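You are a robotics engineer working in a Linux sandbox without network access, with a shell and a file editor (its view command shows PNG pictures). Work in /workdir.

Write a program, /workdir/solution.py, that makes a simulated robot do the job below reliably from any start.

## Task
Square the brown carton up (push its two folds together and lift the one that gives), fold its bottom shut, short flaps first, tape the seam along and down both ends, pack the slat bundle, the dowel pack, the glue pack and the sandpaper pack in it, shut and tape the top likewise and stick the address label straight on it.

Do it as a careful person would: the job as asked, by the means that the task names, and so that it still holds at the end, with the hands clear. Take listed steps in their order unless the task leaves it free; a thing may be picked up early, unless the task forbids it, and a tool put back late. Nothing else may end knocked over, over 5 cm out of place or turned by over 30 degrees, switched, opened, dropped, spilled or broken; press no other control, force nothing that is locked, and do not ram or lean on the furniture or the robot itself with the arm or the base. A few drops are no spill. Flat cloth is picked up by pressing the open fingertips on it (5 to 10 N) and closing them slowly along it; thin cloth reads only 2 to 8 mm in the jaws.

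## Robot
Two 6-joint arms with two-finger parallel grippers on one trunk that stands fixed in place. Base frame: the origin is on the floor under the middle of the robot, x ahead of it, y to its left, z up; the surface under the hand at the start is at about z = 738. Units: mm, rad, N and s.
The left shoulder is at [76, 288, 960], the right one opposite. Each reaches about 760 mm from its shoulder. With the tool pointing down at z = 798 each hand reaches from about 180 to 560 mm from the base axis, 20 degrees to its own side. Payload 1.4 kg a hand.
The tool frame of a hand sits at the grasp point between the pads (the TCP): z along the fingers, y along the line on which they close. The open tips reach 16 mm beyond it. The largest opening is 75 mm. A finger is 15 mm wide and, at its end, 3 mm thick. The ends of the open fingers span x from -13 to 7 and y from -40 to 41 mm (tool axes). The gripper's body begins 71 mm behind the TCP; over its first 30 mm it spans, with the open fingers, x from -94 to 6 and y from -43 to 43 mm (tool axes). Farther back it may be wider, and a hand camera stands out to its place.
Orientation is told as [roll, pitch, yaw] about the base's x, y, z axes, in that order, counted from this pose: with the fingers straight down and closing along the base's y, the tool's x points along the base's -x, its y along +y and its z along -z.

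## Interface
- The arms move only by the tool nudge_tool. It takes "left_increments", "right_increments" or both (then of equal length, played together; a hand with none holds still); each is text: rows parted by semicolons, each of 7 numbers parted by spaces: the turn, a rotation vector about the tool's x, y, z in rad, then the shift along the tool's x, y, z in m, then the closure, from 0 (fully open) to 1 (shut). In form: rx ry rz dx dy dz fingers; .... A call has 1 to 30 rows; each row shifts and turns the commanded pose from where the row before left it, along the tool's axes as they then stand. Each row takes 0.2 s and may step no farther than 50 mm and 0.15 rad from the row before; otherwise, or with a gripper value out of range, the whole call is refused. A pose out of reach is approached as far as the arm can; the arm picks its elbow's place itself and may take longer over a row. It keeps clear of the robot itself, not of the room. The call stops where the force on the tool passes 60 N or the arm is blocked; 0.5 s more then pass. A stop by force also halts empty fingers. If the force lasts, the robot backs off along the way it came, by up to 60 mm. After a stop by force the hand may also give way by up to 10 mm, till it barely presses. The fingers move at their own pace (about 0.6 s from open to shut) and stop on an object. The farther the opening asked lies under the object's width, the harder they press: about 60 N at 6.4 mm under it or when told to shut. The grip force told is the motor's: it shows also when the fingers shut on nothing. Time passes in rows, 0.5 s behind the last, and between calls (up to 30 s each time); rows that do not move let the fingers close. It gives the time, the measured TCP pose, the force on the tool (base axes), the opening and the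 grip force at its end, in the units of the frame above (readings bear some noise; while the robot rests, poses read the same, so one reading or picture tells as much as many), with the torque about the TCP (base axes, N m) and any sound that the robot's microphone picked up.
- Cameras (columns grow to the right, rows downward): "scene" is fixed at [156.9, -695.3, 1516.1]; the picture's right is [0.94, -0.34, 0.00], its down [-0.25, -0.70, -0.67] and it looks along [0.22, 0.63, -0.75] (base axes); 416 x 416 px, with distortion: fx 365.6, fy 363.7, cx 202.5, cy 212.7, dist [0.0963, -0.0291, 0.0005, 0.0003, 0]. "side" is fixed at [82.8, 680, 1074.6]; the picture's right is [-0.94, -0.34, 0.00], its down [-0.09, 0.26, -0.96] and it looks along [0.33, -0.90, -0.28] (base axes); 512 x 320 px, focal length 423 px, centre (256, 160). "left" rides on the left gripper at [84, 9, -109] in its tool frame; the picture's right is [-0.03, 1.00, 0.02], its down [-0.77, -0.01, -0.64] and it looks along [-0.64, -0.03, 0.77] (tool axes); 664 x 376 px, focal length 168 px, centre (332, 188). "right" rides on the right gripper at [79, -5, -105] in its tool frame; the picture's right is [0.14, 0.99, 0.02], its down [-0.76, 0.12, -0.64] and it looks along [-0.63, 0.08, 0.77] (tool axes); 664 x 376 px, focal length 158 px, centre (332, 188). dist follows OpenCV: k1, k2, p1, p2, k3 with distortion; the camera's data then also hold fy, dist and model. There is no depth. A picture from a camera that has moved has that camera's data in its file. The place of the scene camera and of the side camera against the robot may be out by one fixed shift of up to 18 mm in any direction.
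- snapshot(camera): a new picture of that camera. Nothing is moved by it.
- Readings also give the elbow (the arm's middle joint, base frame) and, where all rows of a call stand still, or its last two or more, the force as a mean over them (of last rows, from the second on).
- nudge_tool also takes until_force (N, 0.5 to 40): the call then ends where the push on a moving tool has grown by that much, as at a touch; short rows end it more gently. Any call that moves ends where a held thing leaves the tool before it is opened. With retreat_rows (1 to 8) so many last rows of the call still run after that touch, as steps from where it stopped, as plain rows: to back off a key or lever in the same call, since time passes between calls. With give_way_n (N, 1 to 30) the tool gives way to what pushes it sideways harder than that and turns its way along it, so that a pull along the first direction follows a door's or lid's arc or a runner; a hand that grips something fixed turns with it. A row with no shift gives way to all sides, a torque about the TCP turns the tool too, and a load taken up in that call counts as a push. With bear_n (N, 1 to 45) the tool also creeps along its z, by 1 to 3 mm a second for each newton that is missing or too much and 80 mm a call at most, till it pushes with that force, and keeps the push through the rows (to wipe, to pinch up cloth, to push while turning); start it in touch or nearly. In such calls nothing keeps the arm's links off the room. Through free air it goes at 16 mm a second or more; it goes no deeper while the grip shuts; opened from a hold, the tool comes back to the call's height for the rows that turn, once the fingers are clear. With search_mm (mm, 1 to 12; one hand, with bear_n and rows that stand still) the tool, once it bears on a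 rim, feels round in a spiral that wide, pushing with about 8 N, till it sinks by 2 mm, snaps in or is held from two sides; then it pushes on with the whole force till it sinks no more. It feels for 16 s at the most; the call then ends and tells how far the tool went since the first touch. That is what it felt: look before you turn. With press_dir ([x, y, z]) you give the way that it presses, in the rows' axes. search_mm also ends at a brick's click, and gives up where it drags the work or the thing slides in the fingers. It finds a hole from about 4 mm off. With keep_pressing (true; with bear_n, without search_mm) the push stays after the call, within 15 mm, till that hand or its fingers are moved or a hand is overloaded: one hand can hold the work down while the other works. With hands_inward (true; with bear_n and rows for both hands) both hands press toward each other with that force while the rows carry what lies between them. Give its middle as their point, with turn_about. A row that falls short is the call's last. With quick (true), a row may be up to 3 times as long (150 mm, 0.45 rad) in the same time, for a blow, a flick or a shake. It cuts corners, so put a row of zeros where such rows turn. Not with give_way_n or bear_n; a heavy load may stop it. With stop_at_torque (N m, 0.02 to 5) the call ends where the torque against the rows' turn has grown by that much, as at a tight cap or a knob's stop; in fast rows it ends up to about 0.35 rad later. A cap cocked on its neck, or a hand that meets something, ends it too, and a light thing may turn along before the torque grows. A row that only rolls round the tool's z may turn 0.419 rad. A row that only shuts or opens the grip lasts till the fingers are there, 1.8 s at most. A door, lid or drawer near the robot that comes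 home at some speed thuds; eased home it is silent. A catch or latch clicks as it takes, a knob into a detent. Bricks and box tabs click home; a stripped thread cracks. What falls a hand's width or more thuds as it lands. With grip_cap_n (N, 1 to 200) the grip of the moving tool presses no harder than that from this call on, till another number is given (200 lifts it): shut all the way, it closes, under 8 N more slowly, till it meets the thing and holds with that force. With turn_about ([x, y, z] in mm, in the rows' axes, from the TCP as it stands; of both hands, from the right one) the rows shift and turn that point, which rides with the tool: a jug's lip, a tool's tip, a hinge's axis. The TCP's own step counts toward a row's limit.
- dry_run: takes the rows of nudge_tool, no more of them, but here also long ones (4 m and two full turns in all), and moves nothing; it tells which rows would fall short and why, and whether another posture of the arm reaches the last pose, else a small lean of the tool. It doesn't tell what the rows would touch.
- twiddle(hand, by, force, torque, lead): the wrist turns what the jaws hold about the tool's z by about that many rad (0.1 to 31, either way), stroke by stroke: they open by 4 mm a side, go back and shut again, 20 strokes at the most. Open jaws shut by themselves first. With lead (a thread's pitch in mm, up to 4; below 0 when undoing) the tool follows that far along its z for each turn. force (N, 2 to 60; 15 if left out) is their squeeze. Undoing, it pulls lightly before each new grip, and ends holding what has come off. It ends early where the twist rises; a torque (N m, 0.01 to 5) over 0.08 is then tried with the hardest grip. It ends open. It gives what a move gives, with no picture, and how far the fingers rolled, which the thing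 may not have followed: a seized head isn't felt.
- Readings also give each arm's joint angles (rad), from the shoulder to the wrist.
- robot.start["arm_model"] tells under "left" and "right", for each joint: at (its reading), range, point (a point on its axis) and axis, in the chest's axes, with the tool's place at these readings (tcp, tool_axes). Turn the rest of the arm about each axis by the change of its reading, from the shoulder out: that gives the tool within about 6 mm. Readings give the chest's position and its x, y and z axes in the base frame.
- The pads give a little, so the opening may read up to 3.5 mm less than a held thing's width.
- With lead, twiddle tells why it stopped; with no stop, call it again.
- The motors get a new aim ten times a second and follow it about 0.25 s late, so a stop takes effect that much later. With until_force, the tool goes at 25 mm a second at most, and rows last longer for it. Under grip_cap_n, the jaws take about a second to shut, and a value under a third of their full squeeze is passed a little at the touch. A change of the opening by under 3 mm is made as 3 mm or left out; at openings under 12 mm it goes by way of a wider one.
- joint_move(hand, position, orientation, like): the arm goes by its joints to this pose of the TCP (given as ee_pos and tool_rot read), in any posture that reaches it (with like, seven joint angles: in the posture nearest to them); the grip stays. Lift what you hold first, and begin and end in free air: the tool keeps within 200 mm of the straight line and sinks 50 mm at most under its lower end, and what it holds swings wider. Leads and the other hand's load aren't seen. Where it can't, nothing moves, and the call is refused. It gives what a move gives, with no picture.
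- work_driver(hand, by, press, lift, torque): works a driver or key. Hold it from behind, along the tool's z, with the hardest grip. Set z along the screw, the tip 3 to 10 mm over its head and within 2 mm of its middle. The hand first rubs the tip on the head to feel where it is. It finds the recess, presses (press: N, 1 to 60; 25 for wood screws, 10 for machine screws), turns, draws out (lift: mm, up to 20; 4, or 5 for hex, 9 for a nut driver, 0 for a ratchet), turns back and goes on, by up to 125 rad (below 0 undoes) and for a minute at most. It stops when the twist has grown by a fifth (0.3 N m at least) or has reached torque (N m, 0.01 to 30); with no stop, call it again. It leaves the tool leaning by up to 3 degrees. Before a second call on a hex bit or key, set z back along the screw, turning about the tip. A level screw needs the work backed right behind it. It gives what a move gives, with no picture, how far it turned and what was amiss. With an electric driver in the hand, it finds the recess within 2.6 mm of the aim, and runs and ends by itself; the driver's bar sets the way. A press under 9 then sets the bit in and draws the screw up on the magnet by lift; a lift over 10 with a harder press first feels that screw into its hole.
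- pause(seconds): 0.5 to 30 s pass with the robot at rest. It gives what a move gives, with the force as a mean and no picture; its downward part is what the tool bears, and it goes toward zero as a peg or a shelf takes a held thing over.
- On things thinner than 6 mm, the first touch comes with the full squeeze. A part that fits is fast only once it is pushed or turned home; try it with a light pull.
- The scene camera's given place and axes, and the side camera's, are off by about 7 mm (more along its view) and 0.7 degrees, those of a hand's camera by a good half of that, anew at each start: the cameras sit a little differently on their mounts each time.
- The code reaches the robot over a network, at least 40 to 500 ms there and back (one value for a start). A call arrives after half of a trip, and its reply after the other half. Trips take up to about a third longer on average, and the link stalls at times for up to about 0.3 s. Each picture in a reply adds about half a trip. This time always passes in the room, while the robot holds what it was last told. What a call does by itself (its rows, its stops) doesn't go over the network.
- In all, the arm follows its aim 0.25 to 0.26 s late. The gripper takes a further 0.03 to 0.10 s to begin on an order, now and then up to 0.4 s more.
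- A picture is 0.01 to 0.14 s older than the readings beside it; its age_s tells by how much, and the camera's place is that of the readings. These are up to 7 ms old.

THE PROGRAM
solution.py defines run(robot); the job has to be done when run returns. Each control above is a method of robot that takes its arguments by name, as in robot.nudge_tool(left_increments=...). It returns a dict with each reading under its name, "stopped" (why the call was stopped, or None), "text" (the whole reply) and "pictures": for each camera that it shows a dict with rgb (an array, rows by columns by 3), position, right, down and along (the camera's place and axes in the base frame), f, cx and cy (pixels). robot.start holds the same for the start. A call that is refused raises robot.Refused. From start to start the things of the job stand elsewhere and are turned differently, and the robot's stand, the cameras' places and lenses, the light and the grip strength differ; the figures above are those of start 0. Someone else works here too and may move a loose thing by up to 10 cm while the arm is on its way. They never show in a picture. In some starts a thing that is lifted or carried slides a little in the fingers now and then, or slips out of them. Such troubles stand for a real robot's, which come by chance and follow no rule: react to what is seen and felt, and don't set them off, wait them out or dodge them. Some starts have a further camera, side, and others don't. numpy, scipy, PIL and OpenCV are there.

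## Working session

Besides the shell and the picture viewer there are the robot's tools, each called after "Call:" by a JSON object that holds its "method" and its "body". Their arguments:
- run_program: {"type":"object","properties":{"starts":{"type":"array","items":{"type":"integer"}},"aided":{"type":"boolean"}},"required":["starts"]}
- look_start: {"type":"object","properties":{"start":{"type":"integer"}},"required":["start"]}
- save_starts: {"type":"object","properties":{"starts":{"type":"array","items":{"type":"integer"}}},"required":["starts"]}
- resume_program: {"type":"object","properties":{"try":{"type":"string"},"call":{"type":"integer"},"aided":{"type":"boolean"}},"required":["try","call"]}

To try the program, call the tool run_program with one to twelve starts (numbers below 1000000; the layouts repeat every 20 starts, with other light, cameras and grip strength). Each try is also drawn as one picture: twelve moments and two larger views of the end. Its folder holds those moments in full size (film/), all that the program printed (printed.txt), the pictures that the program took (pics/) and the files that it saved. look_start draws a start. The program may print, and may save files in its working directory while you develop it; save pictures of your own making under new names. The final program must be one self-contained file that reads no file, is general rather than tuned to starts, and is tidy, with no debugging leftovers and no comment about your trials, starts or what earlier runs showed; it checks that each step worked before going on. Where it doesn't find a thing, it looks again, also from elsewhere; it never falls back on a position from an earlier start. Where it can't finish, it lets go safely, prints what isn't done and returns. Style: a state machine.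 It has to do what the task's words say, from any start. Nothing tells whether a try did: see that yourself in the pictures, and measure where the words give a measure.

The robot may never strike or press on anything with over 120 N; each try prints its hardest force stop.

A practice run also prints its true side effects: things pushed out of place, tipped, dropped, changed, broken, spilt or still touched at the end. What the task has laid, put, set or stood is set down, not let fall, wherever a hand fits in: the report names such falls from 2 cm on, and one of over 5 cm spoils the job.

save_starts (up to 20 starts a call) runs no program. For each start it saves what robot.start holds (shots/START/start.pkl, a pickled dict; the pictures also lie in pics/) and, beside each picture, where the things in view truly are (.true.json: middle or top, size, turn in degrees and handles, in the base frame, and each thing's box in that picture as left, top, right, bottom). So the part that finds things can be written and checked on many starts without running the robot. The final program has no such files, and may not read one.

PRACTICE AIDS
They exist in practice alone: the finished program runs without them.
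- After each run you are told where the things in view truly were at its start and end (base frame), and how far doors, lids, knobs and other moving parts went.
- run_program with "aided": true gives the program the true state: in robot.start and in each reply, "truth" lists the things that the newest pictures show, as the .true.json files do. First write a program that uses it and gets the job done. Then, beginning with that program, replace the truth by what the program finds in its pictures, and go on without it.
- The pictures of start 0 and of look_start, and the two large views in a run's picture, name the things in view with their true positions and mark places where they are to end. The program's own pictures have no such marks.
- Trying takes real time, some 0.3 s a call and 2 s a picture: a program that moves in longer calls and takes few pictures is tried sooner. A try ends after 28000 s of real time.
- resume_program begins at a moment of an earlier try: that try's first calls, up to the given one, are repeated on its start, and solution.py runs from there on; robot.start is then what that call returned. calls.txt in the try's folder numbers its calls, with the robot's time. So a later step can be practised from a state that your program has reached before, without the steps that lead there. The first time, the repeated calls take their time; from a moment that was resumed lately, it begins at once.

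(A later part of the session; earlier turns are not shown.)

```bash
cd /workdir/dev; cat job.py
```

```text
# ---------------------------------------------------------------- the job
SHORT, LONG = (0, 2), (1, 3)
END = {"right": 0, "left": 2}           # the carton's side that each hand works on
BROAD = {"right": 3, "left": 1}
FLAP_GRIPS = [pinches(reach - 20, FLAP - 14) for reach in REACH_OF_WALL[::-1]] * 2
BACKING = [(0, -14, gap, force) for gap, force in ((22, 0), (0, 0), (0, 2.5), (0, 0.5), (0, 0), (30, 0))]
TAPING_GRIP = frame((-50, -17.5, -3), turn(EY, rad(-10)) @ turn(EZ, math.pi) @ DOWN)
GUN_GRIPS = np.array([frame((x, -17.5, -3), turn(EX, rad(roll)) @ turn(EY, rad(-pitch)) @ DOWN)
                      for x, pitch in ((-85, -15), (-68, 0), (-58, 15), (-50, 30), (-50, 42)) for roll in (0, -18, 18)])
ROLLER = placed(140.5, -49.5, 0, rad(45))
# The roller's way, from the middle of the carton's top: along the seam, up, the gun's tilt, and its push along and up.
UP_THE_WALL = [(165, -65, 45, 0, 0), (140, -65, 45, 0, 0), (137, -65, 45, -5, 0), (137, -32, 45, -5, 0), (137, 0, 45, -5, 0),
               (143, 12, 45, 0, 0), (140, 36, 45, 0, 0)]
ALONG_THE_TOP = [(112, 36, 40, 0, 0), (112, 13, 40, 0, -4), (70, 13, 40, 0, -4), (25, 13, 40, 0, -4), (-16, 13, 40, 0, -4), (-12, 50, 40, 0, 0)]
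LABEL_GRIPS = np.array([placed(-47, -aside * math.sin(slant), 0, slant) @ about(1, rad(dip)) @ frame((0, 0, 0), aim(EX, flip * EY)) @ placed(3, 0, -9)
                        for slant in np.radians(range(-90, 91, 15)) for aside in (10, 26) for dip in (18, 25, 32) for flip in (1, -1)])
LABEL_SPOTS = np.array([placed(0, aside, 0, yaw) for aside in (42, -42) for yaw in (0, math.pi)])
HANGING_LABEL = vec(*[(x, y, z) for x, z in ((-5, -35), (10, -80)) for y in (-28, 0, 28)])
LAYING = placed(vec(66, 62, 45, 25, 10, 0), 0, vec(130, 100, 80, 58, 36, 12))
DABS = [(25, 0), (-10, 0), (-42, -22), (-42, 22), (0, 24), (42, 22), (42, -22), (0, -24)]
MOST_SETBACKS, MOST_VISITS = 6, {"stand_up": 50, "recover": 50}


def stroke(angle, deepest, distance, force):
    """Steps that push a flap over and let it back: its angle, the fingertips' distance from its hinge and its face, and their push."""
    first, last = math.degrees(angle), 0.53 * deepest
    return [(first, 58, 22, 0), (first, 58, 0, 0), (first + 12, 60, 0, 0.6 * force), (deepest, distance, 0, force),
            (last, 54, 0, 0), (last, 54, 30, 0)]


def top_of(carton):
    return carton.pose() @ placed(0, 0, TOP)


def gun_poses(carton, rows, grip=TAPING_GRIP):
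    along, up, tilt = np.transpose(rows)[:3]
    return top_of(carton)[..., None, :, :] @ placed(along, 0, up) @ about(0, SQUARE) @ about(2, -np.radians(tilt)) @ inverse(ROLLER) @ grip


def taping_options(carton):
    """The right hand's way with the gun, and how the open left one may hold both flaps down meanwhile."""
    rows = UP_THE_WALL[::3] + ALONG_THE_TOP[1::3]
    holds = np.array([placed(along, 0, 4, rad(heading)) @ about(1, rad(-tilt)) @ about(2, math.pi * flip) @ frame(-DOWN @ TIP, DOWN)
                      for along in (-72, -84, -96) for heading in (0, -15, 15, 30) for tilt in (0, 12, 24, 36) for flip in (0, 1)])
    balls = np.column_stack([apply(inverse(TAPING_GRIP), GUN_BALLS[:, :3]), GUN_BALLS[:, 3] - 6])
    return {"right": Options(gun_poses(carton, rows)[None], 22, balls),
            "left": Options(np.repeat((top_of(carton) @ holds)[:, None], len(rows), 1), WIDEST, liking=20 * np.abs(holds[:, 1, 1]) + holds[:, 0, 3] / 4)}


def squaring_poses(place):
    """The hands beside the folds of the flat carton, and the right one pushing it over."""
    lean = lambda tilt: place[..., :3, :3] @ aim((math.sin(rad(tilt)), 0, -math.cos(rad(tilt))), -EY)
    at = lambda x, z, tilt: frame((place @ (x, 0, z, 1))[..., :3] - lean(tilt) @ TIP, lean(tilt))
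    return {"left": np.stack([at(-228, 45, 50), at(-228, 0, 50), at(-207, 0, 50)], -3),
            "right": np.stack([at(228, 45, -50), at(228, 0, -50), at(-25, 165, -50)], -3)}


class Job(Bench):
    """The states of the job. Each one looks at how things stand, does one step if that is needed, and names the next state."""

    def __init__(self, robot):
        super().__init__(robot)
        self.views, self.places, self.gun_home = [], {}, None
        self.strips, self.label_way, self.label_laid = 0, None, False
        self.visits, self.setbacks, self.interrupted = Counter(), Counter(), None

    def end_in_work(self):
        return "top" if self.carton.other_flaps else "bottom"

    # ------------------------------------------------------------ getting ready
    def survey(self):
        arms = self.arms
        unknown = [(np.eye(4), vec(2000, 2000, 825)), (placed(1550, 0, 0), vec(1000, 2000, 1020))]
        for hand in sorted(HANDS, key=lambda h: -SIDE[h] * arms.tip(h)[1]):
            arms.travel(hand, tool_pose(hand, HOME), unknown)
            arms.grip(hand, 0)
        swing = -0.01 * len(self.views) * np.eye(6)[0]
        for q in SURVEY:
            paths = {h: arms.route(h, tool_pose(h, q + swing), unknown + [(placed(0, -1000 * SIDE[h], 0), vec(2000, 1000, 3000))], True) for h in HANDS}
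            arms.move({h: path or arms.aimed[h] for h, path in paths.items()}, step=45)
            self.views += [arms.look(h) for h in HANDS]
        self.take_stock(self.views)
        self.views = []
        return self.choose_places

    def choose_places(self):
        grid = lambda xs, ys, yaws: placed(*np.transpose(list(itertools.product(xs, ys, [self.floor], np.radians(yaws)))))
        packs = [self.things[name] for name in PACKS]
        fixed = self.around(*packs)
        borne = lambda places, x, y: np.all([self.on_table((places @ (a, b, 0, 1))[:, :3]) for a in (-x, x) for b in (-y, y)], 0)

        def clear(places, x, y):
            rim = np.array([(a, b, 20, 1) for a in np.linspace(-x, x, 9) for b in np.linspace(-y, y, 5)])
            return np.min([gap_to_box((places @ rim.T).swapaxes(1, 2), *box).min(1) for box in fixed[1:]], 0)

        places = grid(range(320, 441, 20), range(-60, 141, 20), range(-100, -79, 5))
        score = np.min([rate(h, Options(poses), [fixed] * 3) for h, poses in squaring_poses(places).items()]
                       + [clear(places, 205, 136), 100 * borne(places, 240, 45)], 0)
        score -= [apart(T, placed(380, 0, self.floor, -SQUARE)) / 30 + apart(T, self.carton.place()) / 100 for T in places]
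        self.places["flat"] = places[score.argmax()]
        places = grid(range(340, 441, 10), range(-80, 101, 10), range(-80, -54, 5))
        score = np.minimum(clear(places, 124, 89) / 3, AMPLE) + 100 * borne(places, 110, 75)
        self.places["work"] = places[np.argmax(score - [apart(T, placed(380, -10, self.floor, rad(-65))) / 8 for T in places])]
        return self.clear_space

    def work_zones(self):
        """Where nothing may lie while the carton is worked on."""
        zones = [(self.places["work"] @ about(2, yaw), vec(180, 125, 0)) for yaw in (0, SQUARE)]
        if self.carton.pitch and not self.carton.other_flaps:
            zones += [(self.places["flat"], vec(325, 80, 0))] + [(blend(self.carton.place(), self.places["flat"], s), vec(210 + 15 * s, 140 + 15 * s, 0))
                                                                   for s in (0.3, 0.65, 1)]
        return zones

    def is_handy(self, pack, poses, rating=10):
        """Whether a hand can take the pack from straight above at these poses."""
        grips = pack_grips(pack)[0][:2]
        options = Options(shifted(poses[:, None, None] @ grips[:, None], vec(0, 55)[:, None] * EZ).reshape(-1, 2, 4, 4), self.jaws_for(pack))
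        return np.max([rate(h, options, [self.around(pack)] * 2).reshape(-1, 2) for h in HANDS], (0, 2)) > rating

    def shift_pack(self, pack):
        """Takes a pack to a handy place out of the way, or rakes it nearer; tells whether either could be done."""
        zones, (grips, liking) = self.work_zones(), pack_grips(pack)
        goals = placed(*np.transpose(list(itertools.product(range(200, 600, 25), range(-600, 601, 25), [pack.pose[2, 3]],
                                                            np.radians(range(0, 180, 30))))))
        goals = goals[self.is_free(pack, goals, [(T, half + 8) for T, half in zones], 20) & (goals[:, 1, 3] * pack.pose[1, 3] > -20000)]
        handy, roomy = self.is_handy(pack, goals, 22), self.is_free(pack, goals, [(T, half + 25) for T, half in zones], 32)
        cost = (np.linalg.norm(goals[:, :2, 3] - pack.pose[:2, 3], axis=1) + np.hypot(goals[:, 0, 3] - 330, np.abs(goals[:, 1, 3]) - 420) / 2
                + 400 * ~handy + 200 * ~roomy)
        order = np.argsort(cost)
        order = order[handy[order] | ~self.is_free(pack, pack.pose, zones, -30)]
        order = np.r_[order[:30], order[30::1 + len(order) // 70]]
        goals, cost = np.vstack([goals[order], goals[order] @ about(2, math.pi)]), np.tile(cost[order], 2)
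        if len(goals):
            options, scenes = self.carry_options(pack, grips, liking - cost[:, None] / 40, goals, 55), [self.scene(pack)] * 4
            hand = self.handiest(options, scenes)
            if rate(hand, options[hand], scenes).max() >= ENOUGH:
                goal, grip = divmod(self.plan({hand: options[hand]}, scenes, f"move the {pack.name}")[hand], len(grips))
                self.pick(pack, hand, grips[grip], 55)
                self.go({hand: shifted(goals[goal] @ grips[grip], 55 * EZ)})
                self.put_down(hand, goals[goal])
                self.check_on(pack, hand)
                return True
        hand = "left" if pack.pose[1, 3] > 0 else "right"
        inward = (vec(60, 300 * SIDE[hand], 0) - pack.pose[:3, 3]) * (1, 1, 0)
        steps = [turn(EZ, rad(angle)) @ unit(inward) * length for angle in range(-60, 61, 15) for length in range(40, 201, 20)]
        kept_free = zones if self.is_free(pack, pack.pose, zones, -30) else ()
        steps = [s for s in steps if self.is_free(pack, shifted(pack.pose, np.linspace(s / 2, 1.1 * s, 5)), kept_free, 12).all()]
        if np.linalg.norm(inward) < 480 or not steps:
            return False
        goal = shifted(pack.pose, min(steps, key=lambda s: abs(np.linalg.norm(inward - s) - 440)))

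        def check():
            self.check_on(pack, hand)
            return pack.pose

        axis = np.abs(inward @ pack.pose[:3, :2]).argmax()
        out = -np.sign(inward @ pack.pose[:3, axis]) * np.eye(3)[axis]
        self.shove(pack.pose, goal, {hand: (pack.half * out + (pack.half[2] - 16) * EZ, out)}, 0.45, 0.0, lambda T: self.scene(pack), check)
        pack.pose = goal
        self.examine(pack)
        return True

    def clear_space(self):
        zones = self.work_zones()
        packs = [self.things[name] for name in PACKS if self.things[name] not in self.packed]
        in_the_way = [pack for pack in packs if not self.is_free(pack, pack.pose, zones, -30)]
        flat = abs(self.carton.shear) > rad(75)
        laid_out = not flat or apart(self.carton.place(), self.places["flat"]) < 28
        for pack in in_the_way + [pack for pack in packs if laid_out and not self.is_handy(pack, pack.pose[None])]:
            if self.shift_pack(pack):
                return self.clear_space
        return self.square if laid_out else self.lay_out

    def lay_out(self):
        self.slide_carton(self.places["flat"])
        return self.clear_space

    # ------------------------------------------------------------ squaring and standing up
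    def square(self):
        if abs(self.carton.shear) < rad(25):
            return self.stand_up
        if self.carton.shear > rad(62):
            self.open_folds()
        self.push_over()
        self.inspect()
        return self.square

    def open_folds(self):
        """Pushes the two folds together, lifts the right one and raises its wall to past upright."""
        arms = self.arms
        poses = squaring_poses(self.carton.place())
        for hand in HANDS:
            arms.grip(hand, 0)
        self.go({h: poses[h][0] for h in HANDS})
        self.glance()
        place = self.carton.place()
        turns = {h: T[0, :3, :3] for h, T in squaring_poses(place).items()}
        beside = lambda h, out, up: self.touching(h, turns[h], apply(place, (-SIDE[h] * out, 0, up)))
        table = self.feel_table(lambda h, up: beside(h, 226, up))
        height = table["right"] + (6.5, 8.5, 4.5)[self.visits["square"] % 3 - 1]
        arms.move({"right": [beside("right", 224, height + 14), beside("right", 216, height)]}, step=8, rows=2)
        height -= 0.7 * (arms.tip("right")[2] - self.floor - height)
        arms.move({"left": [beside("left", out, table["left"] - 2) for out in (216, 197)],
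                   "right": [beside("right", out, height) for out in (214, 197)]}, step=5)
        left, right = (arms.tip(h) for h in HANDS)
        span = lambda: np.linalg.norm(arms.tip("right") - arms.tip("left"))
        flat_span, pivot = span(), right - 172 * place[:3, 0] - left

        def let_down(why):
            arms.move({"right": [beside("right", 205, 20), beside("right", 245, 10)]}, step=10)
            raise Trouble(why)

        def raise_to(angle, force):
            hinge = pivot + left + place[:3, 0] * ((arms.tip("left") - left) @ place[:3, 0])
            tip = hinge + 172 * place[:3, :3] @ (math.cos(rad(angle)), 0, math.sin(rad(angle)))
            arms.move({"right": self.touching("right", turns["right"], tip, force * unit(left - tip))}, step=7)
            if np.linalg.norm(arms.tip("left") - left) > 48 or arms.tip("left")[2] > left[2] + 6:
                let_down("the left fingers have slipped off the fold")
            if force >= 10 and arms.force("right") @ place[:3, 0] < 4:
                let_down("the right fingers have slipped off the fold")

        for angle, force in ((0, 5), (8, 7), (8, 12), (9, 16), (10, 20), (11, 24), (12, 28)):
            raise_to(angle, force)
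            if span() < flat_span - 6.5:
                break
        for angle, force in ((22, 10), (35, 6), (50, 4)):
            raise_to(angle, force)
        if span() > flat_span - 20:
            let_down("the fold hasn't given")
        self.carton = self.carton.moved(place @ placed(-87 + 56, 0, 0))._replace(shear=rad(40))
        for angle in (65, 80, 95, 110):
            raise_to(angle, 3)
        arms.wait(2)
        for angle in (95, 80, 65, 55):
            raise_to(angle, 0)
        self.carton = self.carton.moved(place @ placed(-87 + 55, 0, 0))._replace(shear=rad(39))
        arms.move({h: drawn_back(arms.aimed[h], 40) for h in HANDS})
        self.inspect()
        if self.carton.shear > rad(62):
            raise Trouble("the carton hasn't opened")

    def push_over(self):
        """Takes the lying carton's upper fold between open fingers, and holds it far past square so that it springs back to square."""
        arms = self.arms
        foot_of = lambda carton: carton.place() @ placed(122 - 87 * math.sin(carton.shear), 0, 3)
        tilted = lambda tilt: foot[:3, :3] @ aim((math.sin(rad(tilt)), 0, -math.cos(rad(tilt))), -EY)

        def straddling(angle, force=0.0, out=0.0):
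< truncated lines 251-474 >
..._THE_TOP:
            pose, push = shifted(gun_poses(self.carton, [row], grip)[0], aside * top[:3, 1]), top[:3, :3] @ (row[3], 0, row[4])
            arms.move({"right": leaning("right", pose, push, roller), "left": leaning("left", hold, push * (-0.8, -0.8, 0) - 14 * EZ, TIP)}, step=10)
            aside = np.clip(aside - 0.6 * apply(inverse(top) @ arms.pose("right"), roller)[1], -20, 20)
            LOG("     roll", row[:2], apply(inverse(top) @ arms.pose("right"), roller), round(aside), apply(inverse(top), arms.tip("left")))
        arms.move({"left": [hold, shifted(hold, 70 * EZ)]})
        self.go({"right": shifted(gun.pose @ grip, 110 * EZ)})
        self.put_down("right", gun.pose)
        return self.check_tape

    def is_shut(self):
        return min(self.carton.flap1, self.carton.flap3) > rad(80)

    def check_tape(self):
        """Looks for tape from the middle of the seam to down the right end; it is redder than the card beside it."""
        self.inspect()
        if not self.is_shut():
            return self.fold_long
        top = top_of(self.carton)
        self.take_view("right", apply(top, (100, 0, -15)), (230, 340), facing=top[:3, 0])
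        view = self.arms.look("right")
        way, aside = np.meshgrid((10, 30, 50, 70, 90, 110, 138, 158), (-10, -5, 0, 5, 10, -50, -42, 42, 50))
        pixels = view.project(apply(top, np.stack([np.minimum(way, 124), aside, np.minimum(124 - way, 0)], -1)))
        redness = view.colours(pixels) @ (1, 0, -1)
        bare = view.shows(pixels).all(0) & (np.median(redness[:5], 0) - np.median(redness[5:], 0) < 0.15)
        LOG("   tape", 100 * (np.median(redness[:5], 0) - np.median(redness[5:], 0)), "unseen", (~view.shows(pixels).all(0)).sum(), "BARE" * int(bare.any()))
        self.visits["strip", self.strips] += 1
        if bare.any() and self.visits["strip", self.strips] < 4:
            return self.ready_gun
        if bare.any():
            print("Not done: a strip of tape has a gap.")
        self.strips += 1
        return {2: self.tip_over, 4: self.return_gun}.get(self.strips, self.turn_round)

    def turn_round(self):
        """Turns the shut carton, stroke by stroke, till its other end is on the right."""
        goal = self.places["work"] @ about(2, math.pi)
        if apart(self.carton.place(), goal) < 35:
            self.carton = self.carton.moved(self.carton.place() @ about(2, math.pi))
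            return self.ready_gun
        left = wrap(yaw_of(goal) - self.carton.yaw)
        self.slide_carton(goal @ about(2, left / math.ceil(abs(left) / rad(100) + 1e-6) - left))
        return self.turn_round

    def return_gun(self):
        gun = self.things["tape gun"]
        self.examine(gun)
        if apart(gun.pose, self.gun_home) < 35:
            return self.take_label
        self.shift_gun(shifted(self.gun_home @ about(2, np.radians((0, -6, 6))), vec((0, 0, 0), (-12, 0, 0))[:, None]).reshape(-1, 4, 4))
        return self.return_gun

    # ------------------------------------------------------------ turning over and packing
    def tip_over(self):
        """Lifts the carton between two fingertips, off its middle, so that it swings onto its side."""
        arms, carton = self.arms, self.carton
        if carton.other_flaps:
            return self.stand_up
        steps = [(30, -55, 125), (0, -55, 125), (0, -25, 207), (0, -25, 142), (30, -25, 142)]
        point = lambda h, out, ahead, up: apply(self.carton.place(), (-SIDE[h] * (124 + out), ahead, up))
        lying = lambda c: Carton(0, 0, self.floor, 0, SQUARE, other_flaps=SQUARE).moved(c.place() @ placed(0, -14, 0))
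        inward = {h: SIDE[h] * carton.place()[:3, 0] for h in HANDS}
        turns = self.plan_touch({h: [point(h, *step) for step in steps] for h in HANDS},
                                [self.around() + c.boxes() for c in [carton] * 3 + [lying(carton)] * 2],
                                "turn the carton over", {h: TURNS[TURNS[:, :, 2] @ inward[h] > 0.76] for h in HANDS})
        poses = lambda step, force=0: {h: self.touching(h, turns[h], point(h, *step), force * inward[h]) for h in HANDS}
        self.go(poses(steps[0]))
        self.glance()
        for step, force, pace in zip([0, 1, 1, 2, 3, 3, 4], (0, 0, 7, 7, 7, 0, 0), (10, 10, 8, 4, 5, 8, 10)):
            arms.move(poses(steps[step], force), step=pace)
        self.carton = lying(self.carton)
        self.inspect()
        return self.tip_over

    def slot_for(self, pack):
        """Two rows of two layers, the flat packs below."""
        layer, row = divmod(PACKS.index(pack.name), 2)
        below = 2 * self.things[PACKS[row]].half[2] * layer
        return self.carton.place() @ placed(0, (-32, 31)[row], 9 + below + pack.half[2])

    def pack(self):
        waiting = [self.things[name] for name in PACKS if self.things[name] not in self.packed]
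        if not waiting:
            return self.fold_short
        pack = waiting[0]
        grips, liking = pack_grips(pack)
        play = min(106 - pack.half[0], 22)
        ends = np.array([placed(along, 0, abs(tilt) / 3) @ about(0, rad(tilt)) @ about(2, end)
                         for along in (0, -play, play) for tilt in range(-12, 13, 4) for end in (0, math.pi)])
        liking = liking - 25 * np.abs(ends[:, 1:2, 2])
        rise = 2 * TOP + FLAP + 20 + pack.half[0] / 4 + pack.half[2] - (self.slot_for(pack)[2, 3] - self.floor)
        options, scenes = self.carry_options(pack, grips, liking, self.slot_for(pack) @ ends, rise), [self.scene(pack)] * 4
        hand = self.handiest(options, scenes)
        if rate(hand, options[hand], scenes).max() < ENOUGH and self.shift_pack(pack):
            return self.pack
        end, grip = divmod(self.plan({hand: options[hand]}, scenes, f"pack the {pack.name}")[hand], len(grips))
        self.pick(pack, hand, grips[grip], 70)
        over = lambda: above(hand, self.slot_for(pack) @ ends[end] @ self.held[hand][1], rise)
        self.go({hand: over()})
        self.glance()
        self.arms.move({hand: over()})
        self.put_down(hand, self.slot_for(pack) @ ends[end], rise)
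        self.packed.append(pack)
        if len(waiting) == 1:
            self.inspect()
        return self.pack

    # ------------------------------------------------------------ labelling
    def label_options(self, carton):
        """Every way to pinch the label with every spot for it: before it, at it, beyond and over the spot, at that and drawn out."""
        first = np.tile(self.things["label"].pose @ LABEL[0] @ LABEL_GRIPS, (len(LABEL_SPOTS), 1, 1))
        over, last = ((top_of(carton) @ LABEL_SPOTS[:, None] @ step @ LABEL_GRIPS).reshape(-1, 4, 4) for step in LAYING[[0, -1]])
        back = lambda T: shifted(T, T[:, :3, 2] * (-36, -36, 0))
        return Options(np.stack([back(first), first, over, last, back(last)], 1), 14, liking=np.tile(40 * LABEL_GRIPS[:, 0, 2], len(LABEL_SPOTS)))

    def see_label(self, views, near):
        """The pose of the label where it lies on the carton, or None."""
        label, height = self.things["label"], near[2, 3] - 2 * LABEL[0][2, 3]
        guesses = [near @ placed(x, y, 0, rad(yaw)) for x in (0, -22, 22) for y in (0, -16, 16) for yaw in (0, -12, 12)]
        pose, _, fit = max((label.fit(views, height, *T[:2, 3], yaw_of(T)) for T in guesses), key=lambda found: found[2])
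        LOG("   label", xyy(inverse(near) @ pose), "q%.2f" % fit, TRUE_LABEL(self, near, views))
        return pose @ LABEL[0] if fit > 0.2 else None

    def label_scenes(self, carton):
        label = self.things["label"]
        return [self.around(label) + [Solid(label.pose @ FEEDER[0], FEEDER[1])] + carton.boxes()] * 5

    def take_label(self):
        """Turns the carton so that the label can be laid on it, and takes the label off its feeder by the free end."""
        arms, label = self.arms, self.things["label"]
        self.examine(label)
        turned = [self.carton] + [self.carton.moved(self.places["work"] @ about(2, rad(angle))) for angle in (0, -30, -55, -80)]
        scores = [rate("right", self.label_options(carton), self.label_scenes(carton)).max() - 6 * (carton is not self.carton) for carton in turned]
        LOG("   label", np.array(scores))
        if np.argmax(scores):
            self.slide_carton(turned[np.argmax(scores)].place())
            return self.take_label
        way = self.plan({"right": self.label_options(self.carton)}, self.label_scenes(self.carton), "take the label")["right"]
        poses = lambda: self.label_options(self.carton).poses[way]
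        arms.grip("right", 30)
        self.go({"right": poses()[0]})
        arms.move({"right": poses()[:2]}, step=10)
        arms.grip("right", 0)
        PEEK(self, "right")
        arms.move({"right": shifted(poses()[1], vec(10, 125)[:, None] * EZ)}, step=8)
        self.label_way = way
        arms.carried["right"] = np.c_[apply(inverse(LABEL_GRIPS[way % len(LABEL_GRIPS)]), HANGING_LABEL), np.full(len(HANGING_LABEL), 12)]
        return self.lay_label

    def label_spot(self):
        return top_of(self.carton) @ LABEL_SPOTS[self.label_way // len(LABEL_GRIPS)]

    def lay_label(self):
        """Drags the hanging label flat onto a long flap, and sets it straight while it is still in the fingers."""
        arms, grip = self.arms, LABEL_GRIPS[self.label_way % len(LABEL_GRIPS)]
        self.go({"right": self.label_spot() @ LAYING[0] @ grip})
        PEEK(self, "scene")
        self.inspect()
        spot = self.label_spot()
        arms.move({"right": spot @ LAYING @ grip}, step=6)
        arms.carried["right"] = NO_BALLS
        for _ in range(3):
            laid = self.see_label(self.views_of(spot[:3, 3], ["left"], (200, 300), [arms.look("right")]), spot)
            if laid is None:
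                self.back_off("right")
                return self.take_label
            if abs(yaw_of(inverse(spot) @ laid)) < rad(1.5) and apart(laid, spot) < 9:
                break
            arms.move({"right": [blend(laid, spot, s) @ inverse(laid) @ arms.aimed["right"] for s in (0.5, 1)]}, step=4, rows=2)
        return self.press_label

    def press_label(self):
        """The left fingertips pin the label while the right hand lets go of it, and then press it down all over."""
        arms, spot, now = self.arms, self.label_spot(), self.arms.aimed["right"]
        drawn_out = shifted(now, now[:3, 2] * (-36, -36, 0))
        pressing = tips_at(apply(spot, [(50, 0, 70), (25, 0, 0), (25, 0, 0), (-42, 22, 0), (-42, -22, 0)]), TURNS)
        options = {"right": Options(np.array([[now, now, drawn_out] + [tool_pose("right", ASIDE)] * 2]), 12),
                   "left": Options(pressing, liking=-10 * TURNS[:, 2, 2])}
        turn_left = TURNS[self.plan(options, [self.scene()] * 5, "press the label")["left"]]
        dab = lambda x, y, up, force=0: self.touching("left", turn_left, apply(spot, (x, y, up)), -force * EZ)
        arms.grip("left", 0)
        arms.travel("left", dab(50, 0, 70), self.scene())
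        arms.move({"left": [dab(25, 0, 30), dab(25, 0, 0), dab(25, 0, 0, 6)]}, step=10)
        arms.grip("right", 12)
        arms.move({"right": drawn_out}, step=5)
        PEEK(self, "right")
        self.take_view("right", spot[:3, 3])
        arms.move({"left": [dab(x, y, up, force) for x, y in DABS for up, force in ((15, 0), (0, 0), (0, 6), (0, 6), (0, 0), (15, 0))][3:]
                   + [dab(0, 0, 70)]}, step=10, rows=2)
        self.label_laid = True
        return self.check_label

    def check_label(self):
        views = self.views_of(top_of(self.carton)[:3, 3], HANDS)
        self.see_carton(views, 30, 8)
        found = [T for T in (self.see_label(views, top_of(self.carton) @ spot) for spot in LABEL_SPOTS[::2]) if T is not None]
        if not any(abs(wrap(yaw_of(T) - self.carton.yaw, math.pi)) < rad(6) for T in found):
            print("Not done: the label isn't seen to lie straight on the carton.")
        return self.withdraw

    # ------------------------------------------------------------ when a step hasn't worked, and at the end
    def let_go(self):
        """Puts down what the hands hold and draws them back."""
        arms = self.arms
        for hand in HANDS:
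            if hand in self.held and not self.holds(hand):
                thing, grip = self.held[hand]
                fallen = arms.pose(hand) @ inverse(grip)
                thing.pose = placed(*fallen[:2, 3], thing.pose[2, 3], yaw_of(fallen))
                self.lost.append(thing)
                self.forget_load(hand)
            if hand not in self.held and arms.opening[hand] < 25 and arms.width(hand) > 1:
                arms.move({hand: arms.pose(hand)}, step=15)
                arms.grip(hand, min(arms.width(hand) + 25, WIDEST))
        for hand in HANDS:
            self.back_off(hand)
        for hand, (thing, grip) in list(self.held.items()):
            self.go({hand: shifted(thing.pose @ grip, 60 * EZ)})
            self.put_down(hand, thing.pose)

    def recover(self):
        """Lets go, looks how things stand now, and takes up the step that was broken off."""
        if not self.carton:
            return self.interrupted
        self.let_go()
        self.inspect()
        while self.lost:
            thing = self.lost[-1]
            if self.interrupted == self.pack and covered(thing.pose[:3, 3], [self.footprint(self.carton)]):
                self.packed.append(thing)
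            else:
                self.examine(thing)
            self.lost.pop()
        return self.interrupted

    def give_up(self):
        steps = (("squaring the carton", bool(self.carton) and abs(self.carton.shear) < rad(25)),
                 ("shutting and taping its bottom", self.strips >= 2), ("packing it", len(self.packed) == len(PACKS)),
                 ("shutting and taping its top", self.strips >= 4), ("sticking the label on", self.label_laid))
        print("Not done:", ", ".join(name for name, done in steps if not done) or "the last check")
        if self.carton:
            with contextlib.suppress(Trouble):
                self.let_go()
            with contextlib.suppress(Trouble):
                self.withdraw()

    def withdraw(self):
        self.go({hand: tool_pose(hand, HOME) for hand in HANDS})

    def advance(self, state):
        """Runs a state and gives the next one; None at the end."""
        name = state.__name__
        self.visits[name] += 1
        if self.visits[name] > MOST_VISITS.get(name, 20) or self.setbacks[name] >= MOST_SETBACKS:
            return self.give_up
        try:
            return state()
        except Trouble as trouble:
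            print(f"{name.replace('_', ' ')}: {trouble}")
            TROUBLE(self, name, trouble)
            self.setbacks[name] += 0.3 if isinstance(trouble, Moved) else 1
            if state != self.recover:
                self.interrupted = state
            return self.recover


def run(robot):
    job = Job(robot)
    state = job.survey
    while state:
        state = job.advance(state)
```

```bash
cd /workdir/dev; sed -n 249,476p job.py
```

```text
        def straddling(angle, force=0.0, out=0.0):
            fold = apply(foot @ about(1, -rad(angle)), (172, 0, -3))
            between_tips = foot[:3, :3] @ (out - 20 - 29 / math.tan(rad(max(angle, 55))), 0, out / 7 - 15)
            return self.touching("right", tilted(-35), fold + between_tips, -force * EZ)

        stopping = lambda out, up: self.touching("left", tilted(48), apply(foot, (-248 - out, 0, up)))
        foot, first = foot_of(self.carton), 90 - math.degrees(self.carton.shear)
        arms.grip("left", 0)
        arms.grip("right", 50)
        self.go({"right": drawn_back(straddling(first, out=22), 60), "left": stopping(20, 45)})
        self.glance()
        foot = foot_of(self.carton)
        arms.move({"left": [stopping(15, 4), stopping(0, -1)]}, step=15)
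        arms.move({"right": [drawn_back(straddling(first, out=22), back) for back in (60, 0)]
                   + [straddling(angle) for angle in np.linspace(first, 116, 10)] + [straddling(116, 7)]}, step=15)
        arms.move({"left": [stopping(40, 15), stopping(130, 55)]}, step=20)
        arms.move({"right": [straddling(angle, 7) for angle in np.linspace(116, 137, 5)]})
        arms.wait(7)
        arms.move({"right": [straddling(angle) for angle in np.linspace(135, 80, 12)] + [drawn_back(straddling(80), 60)]})
        self.carton = self.carton.moved(foot @ placed(-107, 0, 0))._replace(shear=rad(10))

    def stand_up(self):
        """Takes the carton by a long flap and stands it at its place, with the end in work up."""
        goal = self.places["work"]
        if not self.carton.pitch and apart(self.carton.place(), goal) < 30:
            return self.pack if self.end_in_work() == "top" else self.fold_short
        for share in (1.0, 0.7, 0.4):
            place = blend(self.carton.place() @ placed(0, -50 * self.carton.pitch, 0), goal, share)
            tries = []
            for side in LONG[:1] if self.carton.pitch else LONG:
                stages, flaps = self.carton_way(side, place, 6)
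                options = Options(self.pinch_way(flaps, FLAP_GRIPS[side][:, None]), 4, liking=-np.abs(FLAP_GRIPS[side][:, 1, 3]) / (10 if self.carton.pitch else 30))
                scenes = [self.around() + stage.boxes([side]) for stage in stages[:1] + stages + stages[-1:]]
                tries += [(rate(h, options, scenes).max(), h, side, options, scenes) for h in HANDS]
            score, hand, side, options, scenes = max(tries, key=lambda t: t[0])
            if score >= 15:
                break
        grip = FLAP_GRIPS[side][self.plan({hand: options}, scenes, "move the carton")[hand]]
        way = lambda: self.pinch_way(self.carton_way(side, place, 16)[1], grip)
        path = self.pinch(hand, way, WIDEST if self.carton.pitch else 40)
        self.arms.move({hand: path[2:-1]}, step=14)
        self.carton = self.carton.moved(place)._replace(pitch=0.0)
        self.release(hand)
        self.inspect()
        return self.stand_up

    def carton_way(self, side, place, count):
        """The carton on its way to stand at a place, and the poses of the flap that it is taken by."""
        carton, stages, flaps = self.carton, [], []
        for s in np.linspace(0, 1, count):
            stages.append(carton.moved(blend(carton.place(), place, s))._replace(pitch=carton.pitch * (1 - s)))
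            bend, lift = (-rad(28) * (1 - s) ** 0.7, 5 * math.sin(math.pi * s)) if carton.pitch else (0, 0)
            flaps.append(shifted(stages[-1].hinge(side, carton.angle(side) + bend), lift * EZ))
        edge = (0, 0, FLAP - 10)
        at_rest = shifted(flaps[0], apply(carton.hinge(side, carton.angle(side)), edge) - apply(flaps[0], edge))
        return stages[:1] + stages, np.array([at_rest] + flaps)

    @staticmethod
    def pinch_way(flaps, grips):
        """The hand's poses while it holds a flap, with its approach before them and its retreat after."""
        poses = flaps @ grips
        return np.concatenate([drawn_back(poses[..., :1, :, :]), poses, drawn_back(poses[..., -1:, :, :])], -3)

    def pinch(self, hand, way, opening):
        """Takes hold of a flap at the start of a way, which is worked out anew after a last look."""
        self.arms.grip(hand, opening)
        self.go({hand: way()[0]})
        self.glance()
        path = way()
        self.arms.move({hand: path[:2]}, step=12)
        self.arms.grip(hand, 0)
        if not 1.2 < self.arms.width(hand) < 9:
            raise Trouble("the flap isn't between the fingers")
        return path

    def release(self, hand):
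        self.arms.grip(hand, 30)
        self.arms.move({hand: drawn_back(self.arms.aimed[hand])})

    # ------------------------------------------------------------ folding
    def fold_short(self):
        """Over-folds the short flaps as far as there is room in the carton, so that they stay down."""
        carton = self.carton
        least = math.degrees(min(carton.flap0, carton.flap2))
        if least > (48 if self.packed else 78) or max(carton.flap1, carton.flap3) > rad(20):
            return self.fold_long
        if least > 48:
            self.push_flaps(END, {h: stroke(carton.angle(END[h]), 152 - 5 * int(self.setbacks["fold_short"]), 44, 5) for h in HANDS})
        else:
            self.fold_one(END, 106)
        self.inspect()
        return self.stand_up

    def fold_long(self):
        if min(self.carton.flap1, self.carton.flap3) > rad(42):
            return self.ready_gun
        self.fold_one(BROAD, 92)
        self.inspect()
        return self.fold_long if apart(self.carton.place(), self.places["work"]) < 45 else self.stand_up

    def fold_one(self, sides, deepest):
        """Breaks the crease of one of two opposite flaps. Once both are broken, pushes a flap down while the other hand backs the carton."""
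        stiff = sorted(side for side in sides.values() if self.carton.angle(side) < rad(14))
        if stiff:
            self.crease(stiff)
        else:
            hand = min(HANDS, key=lambda h: self.carton.angle(sides[h]))
            self.push_flaps(sides, {hand: stroke(self.carton.angle(sides[hand]), deepest, 58, 6), OTHER[hand]: BACKING})

    def push_flaps(self, sides, strokes):
        """Takes the fingertips through a stroke each, on two opposite sides."""
        flap = lambda h, step: self.carton.hinge(sides[h], rad(step[0]))
        point = lambda h, step: apply(flap(h, step), (5 + step[2], 0, step[1]))
        pose = lambda h, step: self.touching(h, turns[h], point(h, step), -step[3] * flap(h, step)[:3, 0])
        stages = [self.carton] * len(BACKING)
        for h, side in sides.items():
            stages = [stage.folded([side], max(rad(step[0]), stage.angle(side))) for stage, step in zip(stages, strokes[h])]
        turns = self.plan_touch({h: [point(h, step) for step in strokes[h]] for h in HANDS},
                                [self.around() + stage.boxes() for stage in stages], "fold the flaps")
        self.go({h: pose(h, strokes[h][0]) for h in HANDS})
        self.glance()
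        for first, last, seconds in ((0, 3, 6), (3, 5, 0.5)):
            self.arms.move({h: [pose(h, step) for k in range(first, last) for step in np.linspace(*strokes[h][k:k + 2], (4, 4, 14, 10, 3)[k])[1:]]
                            for h in HANDS}, step=12)
            self.arms.wait(seconds)
        self.carton = stages[-1]

    def crease(self, sides):
        """Bends one of these flaps over between the fingers. The other hand keeps short flaps that stand up out of its way."""
        arms, carton = self.arms, self.carton
        holding = min(carton.flap0, carton.flap2) < rad(84) and tuple(sides) == LONG
        lying = frame((0, 0, 0), turn(EY, rad(47)) @ DOWN) @ placed(52, 0, 26)
        holds = np.array([placed(0, aside, -6) @ about(2, rad(heading + flip)) @ about(0, rad(roll)) @ lying for aside in (0, -25, 25)
                          for heading in (0, -12, 12) for flip in (0, 180) for roll in (0, -15, 15)])
        tries = []
        for last in (75, 60, 48, 40):
            for side, hand in itertools.product(sides, HANDS):
                angles = np.linspace(carton.angle(side), rad(last), 5)
                stages = [carton.folded(SHORT if side in LONG else [], SQUARE).folded([side], angle) for angle in np.r_[angles[0], angles, 0.55 * angles[-1]]]
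                scenes = [self.around() + stage.boxes([side]) for stage in stages]
                options = {hand: Options(self.pinch_way(carton.hinge(side, np.r_[angles, 0.55 * angles[-1]]), FLAP_GRIPS[side][:, None])[:, [*range(6), 7]], 4)}
                if holding:
                    hold_path = [shifted(top_of(carton) @ holds, up * EZ) for up in (0, 0, 0, 0, 130, 130, 130)]
                    options[OTHER[hand]] = Options(np.stack(hold_path, 1), liking=-np.abs(holds[:, 1, :3]) @ (6, 0, 6))
                    scenes = [self.around() + stage.boxes([side, *SHORT]) for stage in stages]
                tries.append((choose(options, scenes)[0], last, side, hand, options, scenes))
            if max(t[0] for t in tries) >= 14:
                break
        _, last, side, hand, options, scenes = max(tries, key=lambda t: t[0])
        ways = self.plan(options, scenes, "crease a flap")
        grip, holder = FLAP_GRIPS[side][ways[hand]], OTHER[hand]

        def bend(first, last, force=5.0):
            flaps = self.carton.hinge(side, np.radians(np.linspace(first, last, 2 + int(abs(last - first) / 4))))
            arms.move({hand: [leaning(hand, flap @ grip, -force * EZ, torque=-0.04 * force * flap[:3, 1]) for flap in flaps]})

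        if holding:
            arms.grip(holder, 0)
            self.go({holder: options[holder].poses[ways[holder], -1], hand: options[hand].poses[ways[hand], 0]})
        self.pinch(hand, lambda: self.pinch_way(self.carton.hinge(side, vec(self.carton.angle(side))), grip), 40)
        if holding:
            hold = top_of(self.carton) @ holds[ways[holder]]
            arms.move({holder: [shifted(hold, 60 * EZ), leaning(holder, hold, -4 * EZ, (-52, 0, -26))]}, step=12)
        bend(math.degrees(self.carton.angle(side)), last / 2)
        if holding:
            arms.move({holder: [hold, shifted(hold, 130 * EZ)]}, step=20)
        bend(last / 2, last)
        arms.wait(3)
        bend(last, 0.55 * last, 0)
        self.carton = self.carton.folded([side], rad(0.55 * last)).folded(SHORT if holding else [], rad(86))
        self.release(hand)

    # ------------------------------------------------------------ taping
    def ready_gun(self):
        """Turns the gun on the table till the hand can take it the way round that taping needs."""
        if apart(self.carton.place(), self.places["work"]) >= 45:
            return self.stand_up
        gun = self.things["tape gun"]
        self.examine(gun)
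        scene = self.scene(gun)
        ready = lambda poses: rate("right", Options(shifted(poses[:, None] @ TAPING_GRIP, vec(0, 110)[:, None] * EZ), 40), [scene] * 2)
        if ready(gun.pose[None])[0] >= 12:
            return self.tape
        goals = shifted(gun.pose @ about(2, np.radians(range(-130, 131, 10))),
                        vec(*itertools.product(range(-160, 161, 40), range(-160, 161, 40), [0]))[:, None]).reshape(-1, 4, 4)
        goals = goals[self.is_free(gun, goals, self.work_zones(), 25)]
        self.shift_gun(goals[ready(goals) >= 24])
        return self.ready_gun

    def shift_gun(self, goals):
        """Moves the gun close over the table to the nearest of these goals that it can get to."""
        gun = self.things["tape gun"]
        grips = np.vstack([GUN_GRIPS, [TAPING_GRIP]])
        ways = np.array([[blend(gun.pose, goal, s) for s in np.linspace(0, 1, 9)] for goal in goals]).reshape(-1, 9, 4, 4)
        cost = np.array([apart(gun.pose, goal) / 25 for goal in goals]) + 15 * ~self.is_free(gun, ways[:, 1:-1], margin=8).all(1)
        if not len(goals):
            raise Trouble("there is no room to turn the tape gun")
        options = self.carry_options(gun, grips, grips[:, 0, 3] / 6 - 40 * np.abs(grips[:, 1, 2]) - cost[:, None], goals, 55)["right"]
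        goal, grip = divmod(self.plan({"right": options}, [self.scene(gun)] * 4, "move the tape gun")["right"], len(grips))
        rise = 15 if self.is_free(gun, ways[goal, 1:-1], margin=8).all() else 100
        self.pick(gun, "right", grips[grip], rise)
        self.gun_home = gun.pose if self.gun_home is None else self.gun_home
        self.arms.move({"right": shifted(ways[goal] @ self.held["right"][1], rise * EZ)}, step=15)
        self.put_down("right", goals[goal], rise)

    def tape(self):
        """Runs a strip up the right end and along the seam to past its middle, while the left hand holds the flaps down."""
        arms, gun = self.arms, self.things["tape gun"]
        shut = lambda: self.carton.folded(range(4), SQUARE)
        way = self.plan(taping_options(self.carton), [self.around(gun) + shut().boxes()] * 5, "tape the seam")["left"]
        holding = lambda: taping_options(self.carton)["left"].poses[way, 0]
        self.pick(gun, "right", TAPING_GRIP, 110)
        self.gun_home = gun.pose if self.gun_home is None else self.gun_home
        grip = self.held["right"][1]
        arms.grip("left", WIDEST)
        self.go({"right": gun_poses(self.carton, [(180, -20, 45)], grip)[0], "left": shifted(holding(), 80 * EZ)})
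        self.glance()
        hold, spring = holding(), 0 if self.is_shut() else 6
        arms.move({"left": [shifted(hold, 65 * EZ)] + [leaning("left", hold, -force * EZ, TIP) for force in (spring, 14)]}, step=12)
        if abs(arms.tip("left")[2] - top_of(self.carton)[2, 3]) > 20:
            raise Trouble("the fingers don't hold the flaps down")
        self.carton = shut()
        self.glance()
        top, roller, aside = top_of(self.carton), (inverse(grip) @ ROLLER)[:3, 3], 0.0
        for row in UP_THE_WALL + ALONG_THE_TOP:
            pose, push = shifted(gun_poses(self.carton, [row], grip)[0], aside * top[:3, 1]), top[:3, :3] @ (row[3], 0, row[4])
            arms.move({"right": leaning("right", pose, push, roller), "left": leaning("left", hold, push * (-0.8, -0.8, 0) - 14 * EZ, TIP)}, step=10)
```

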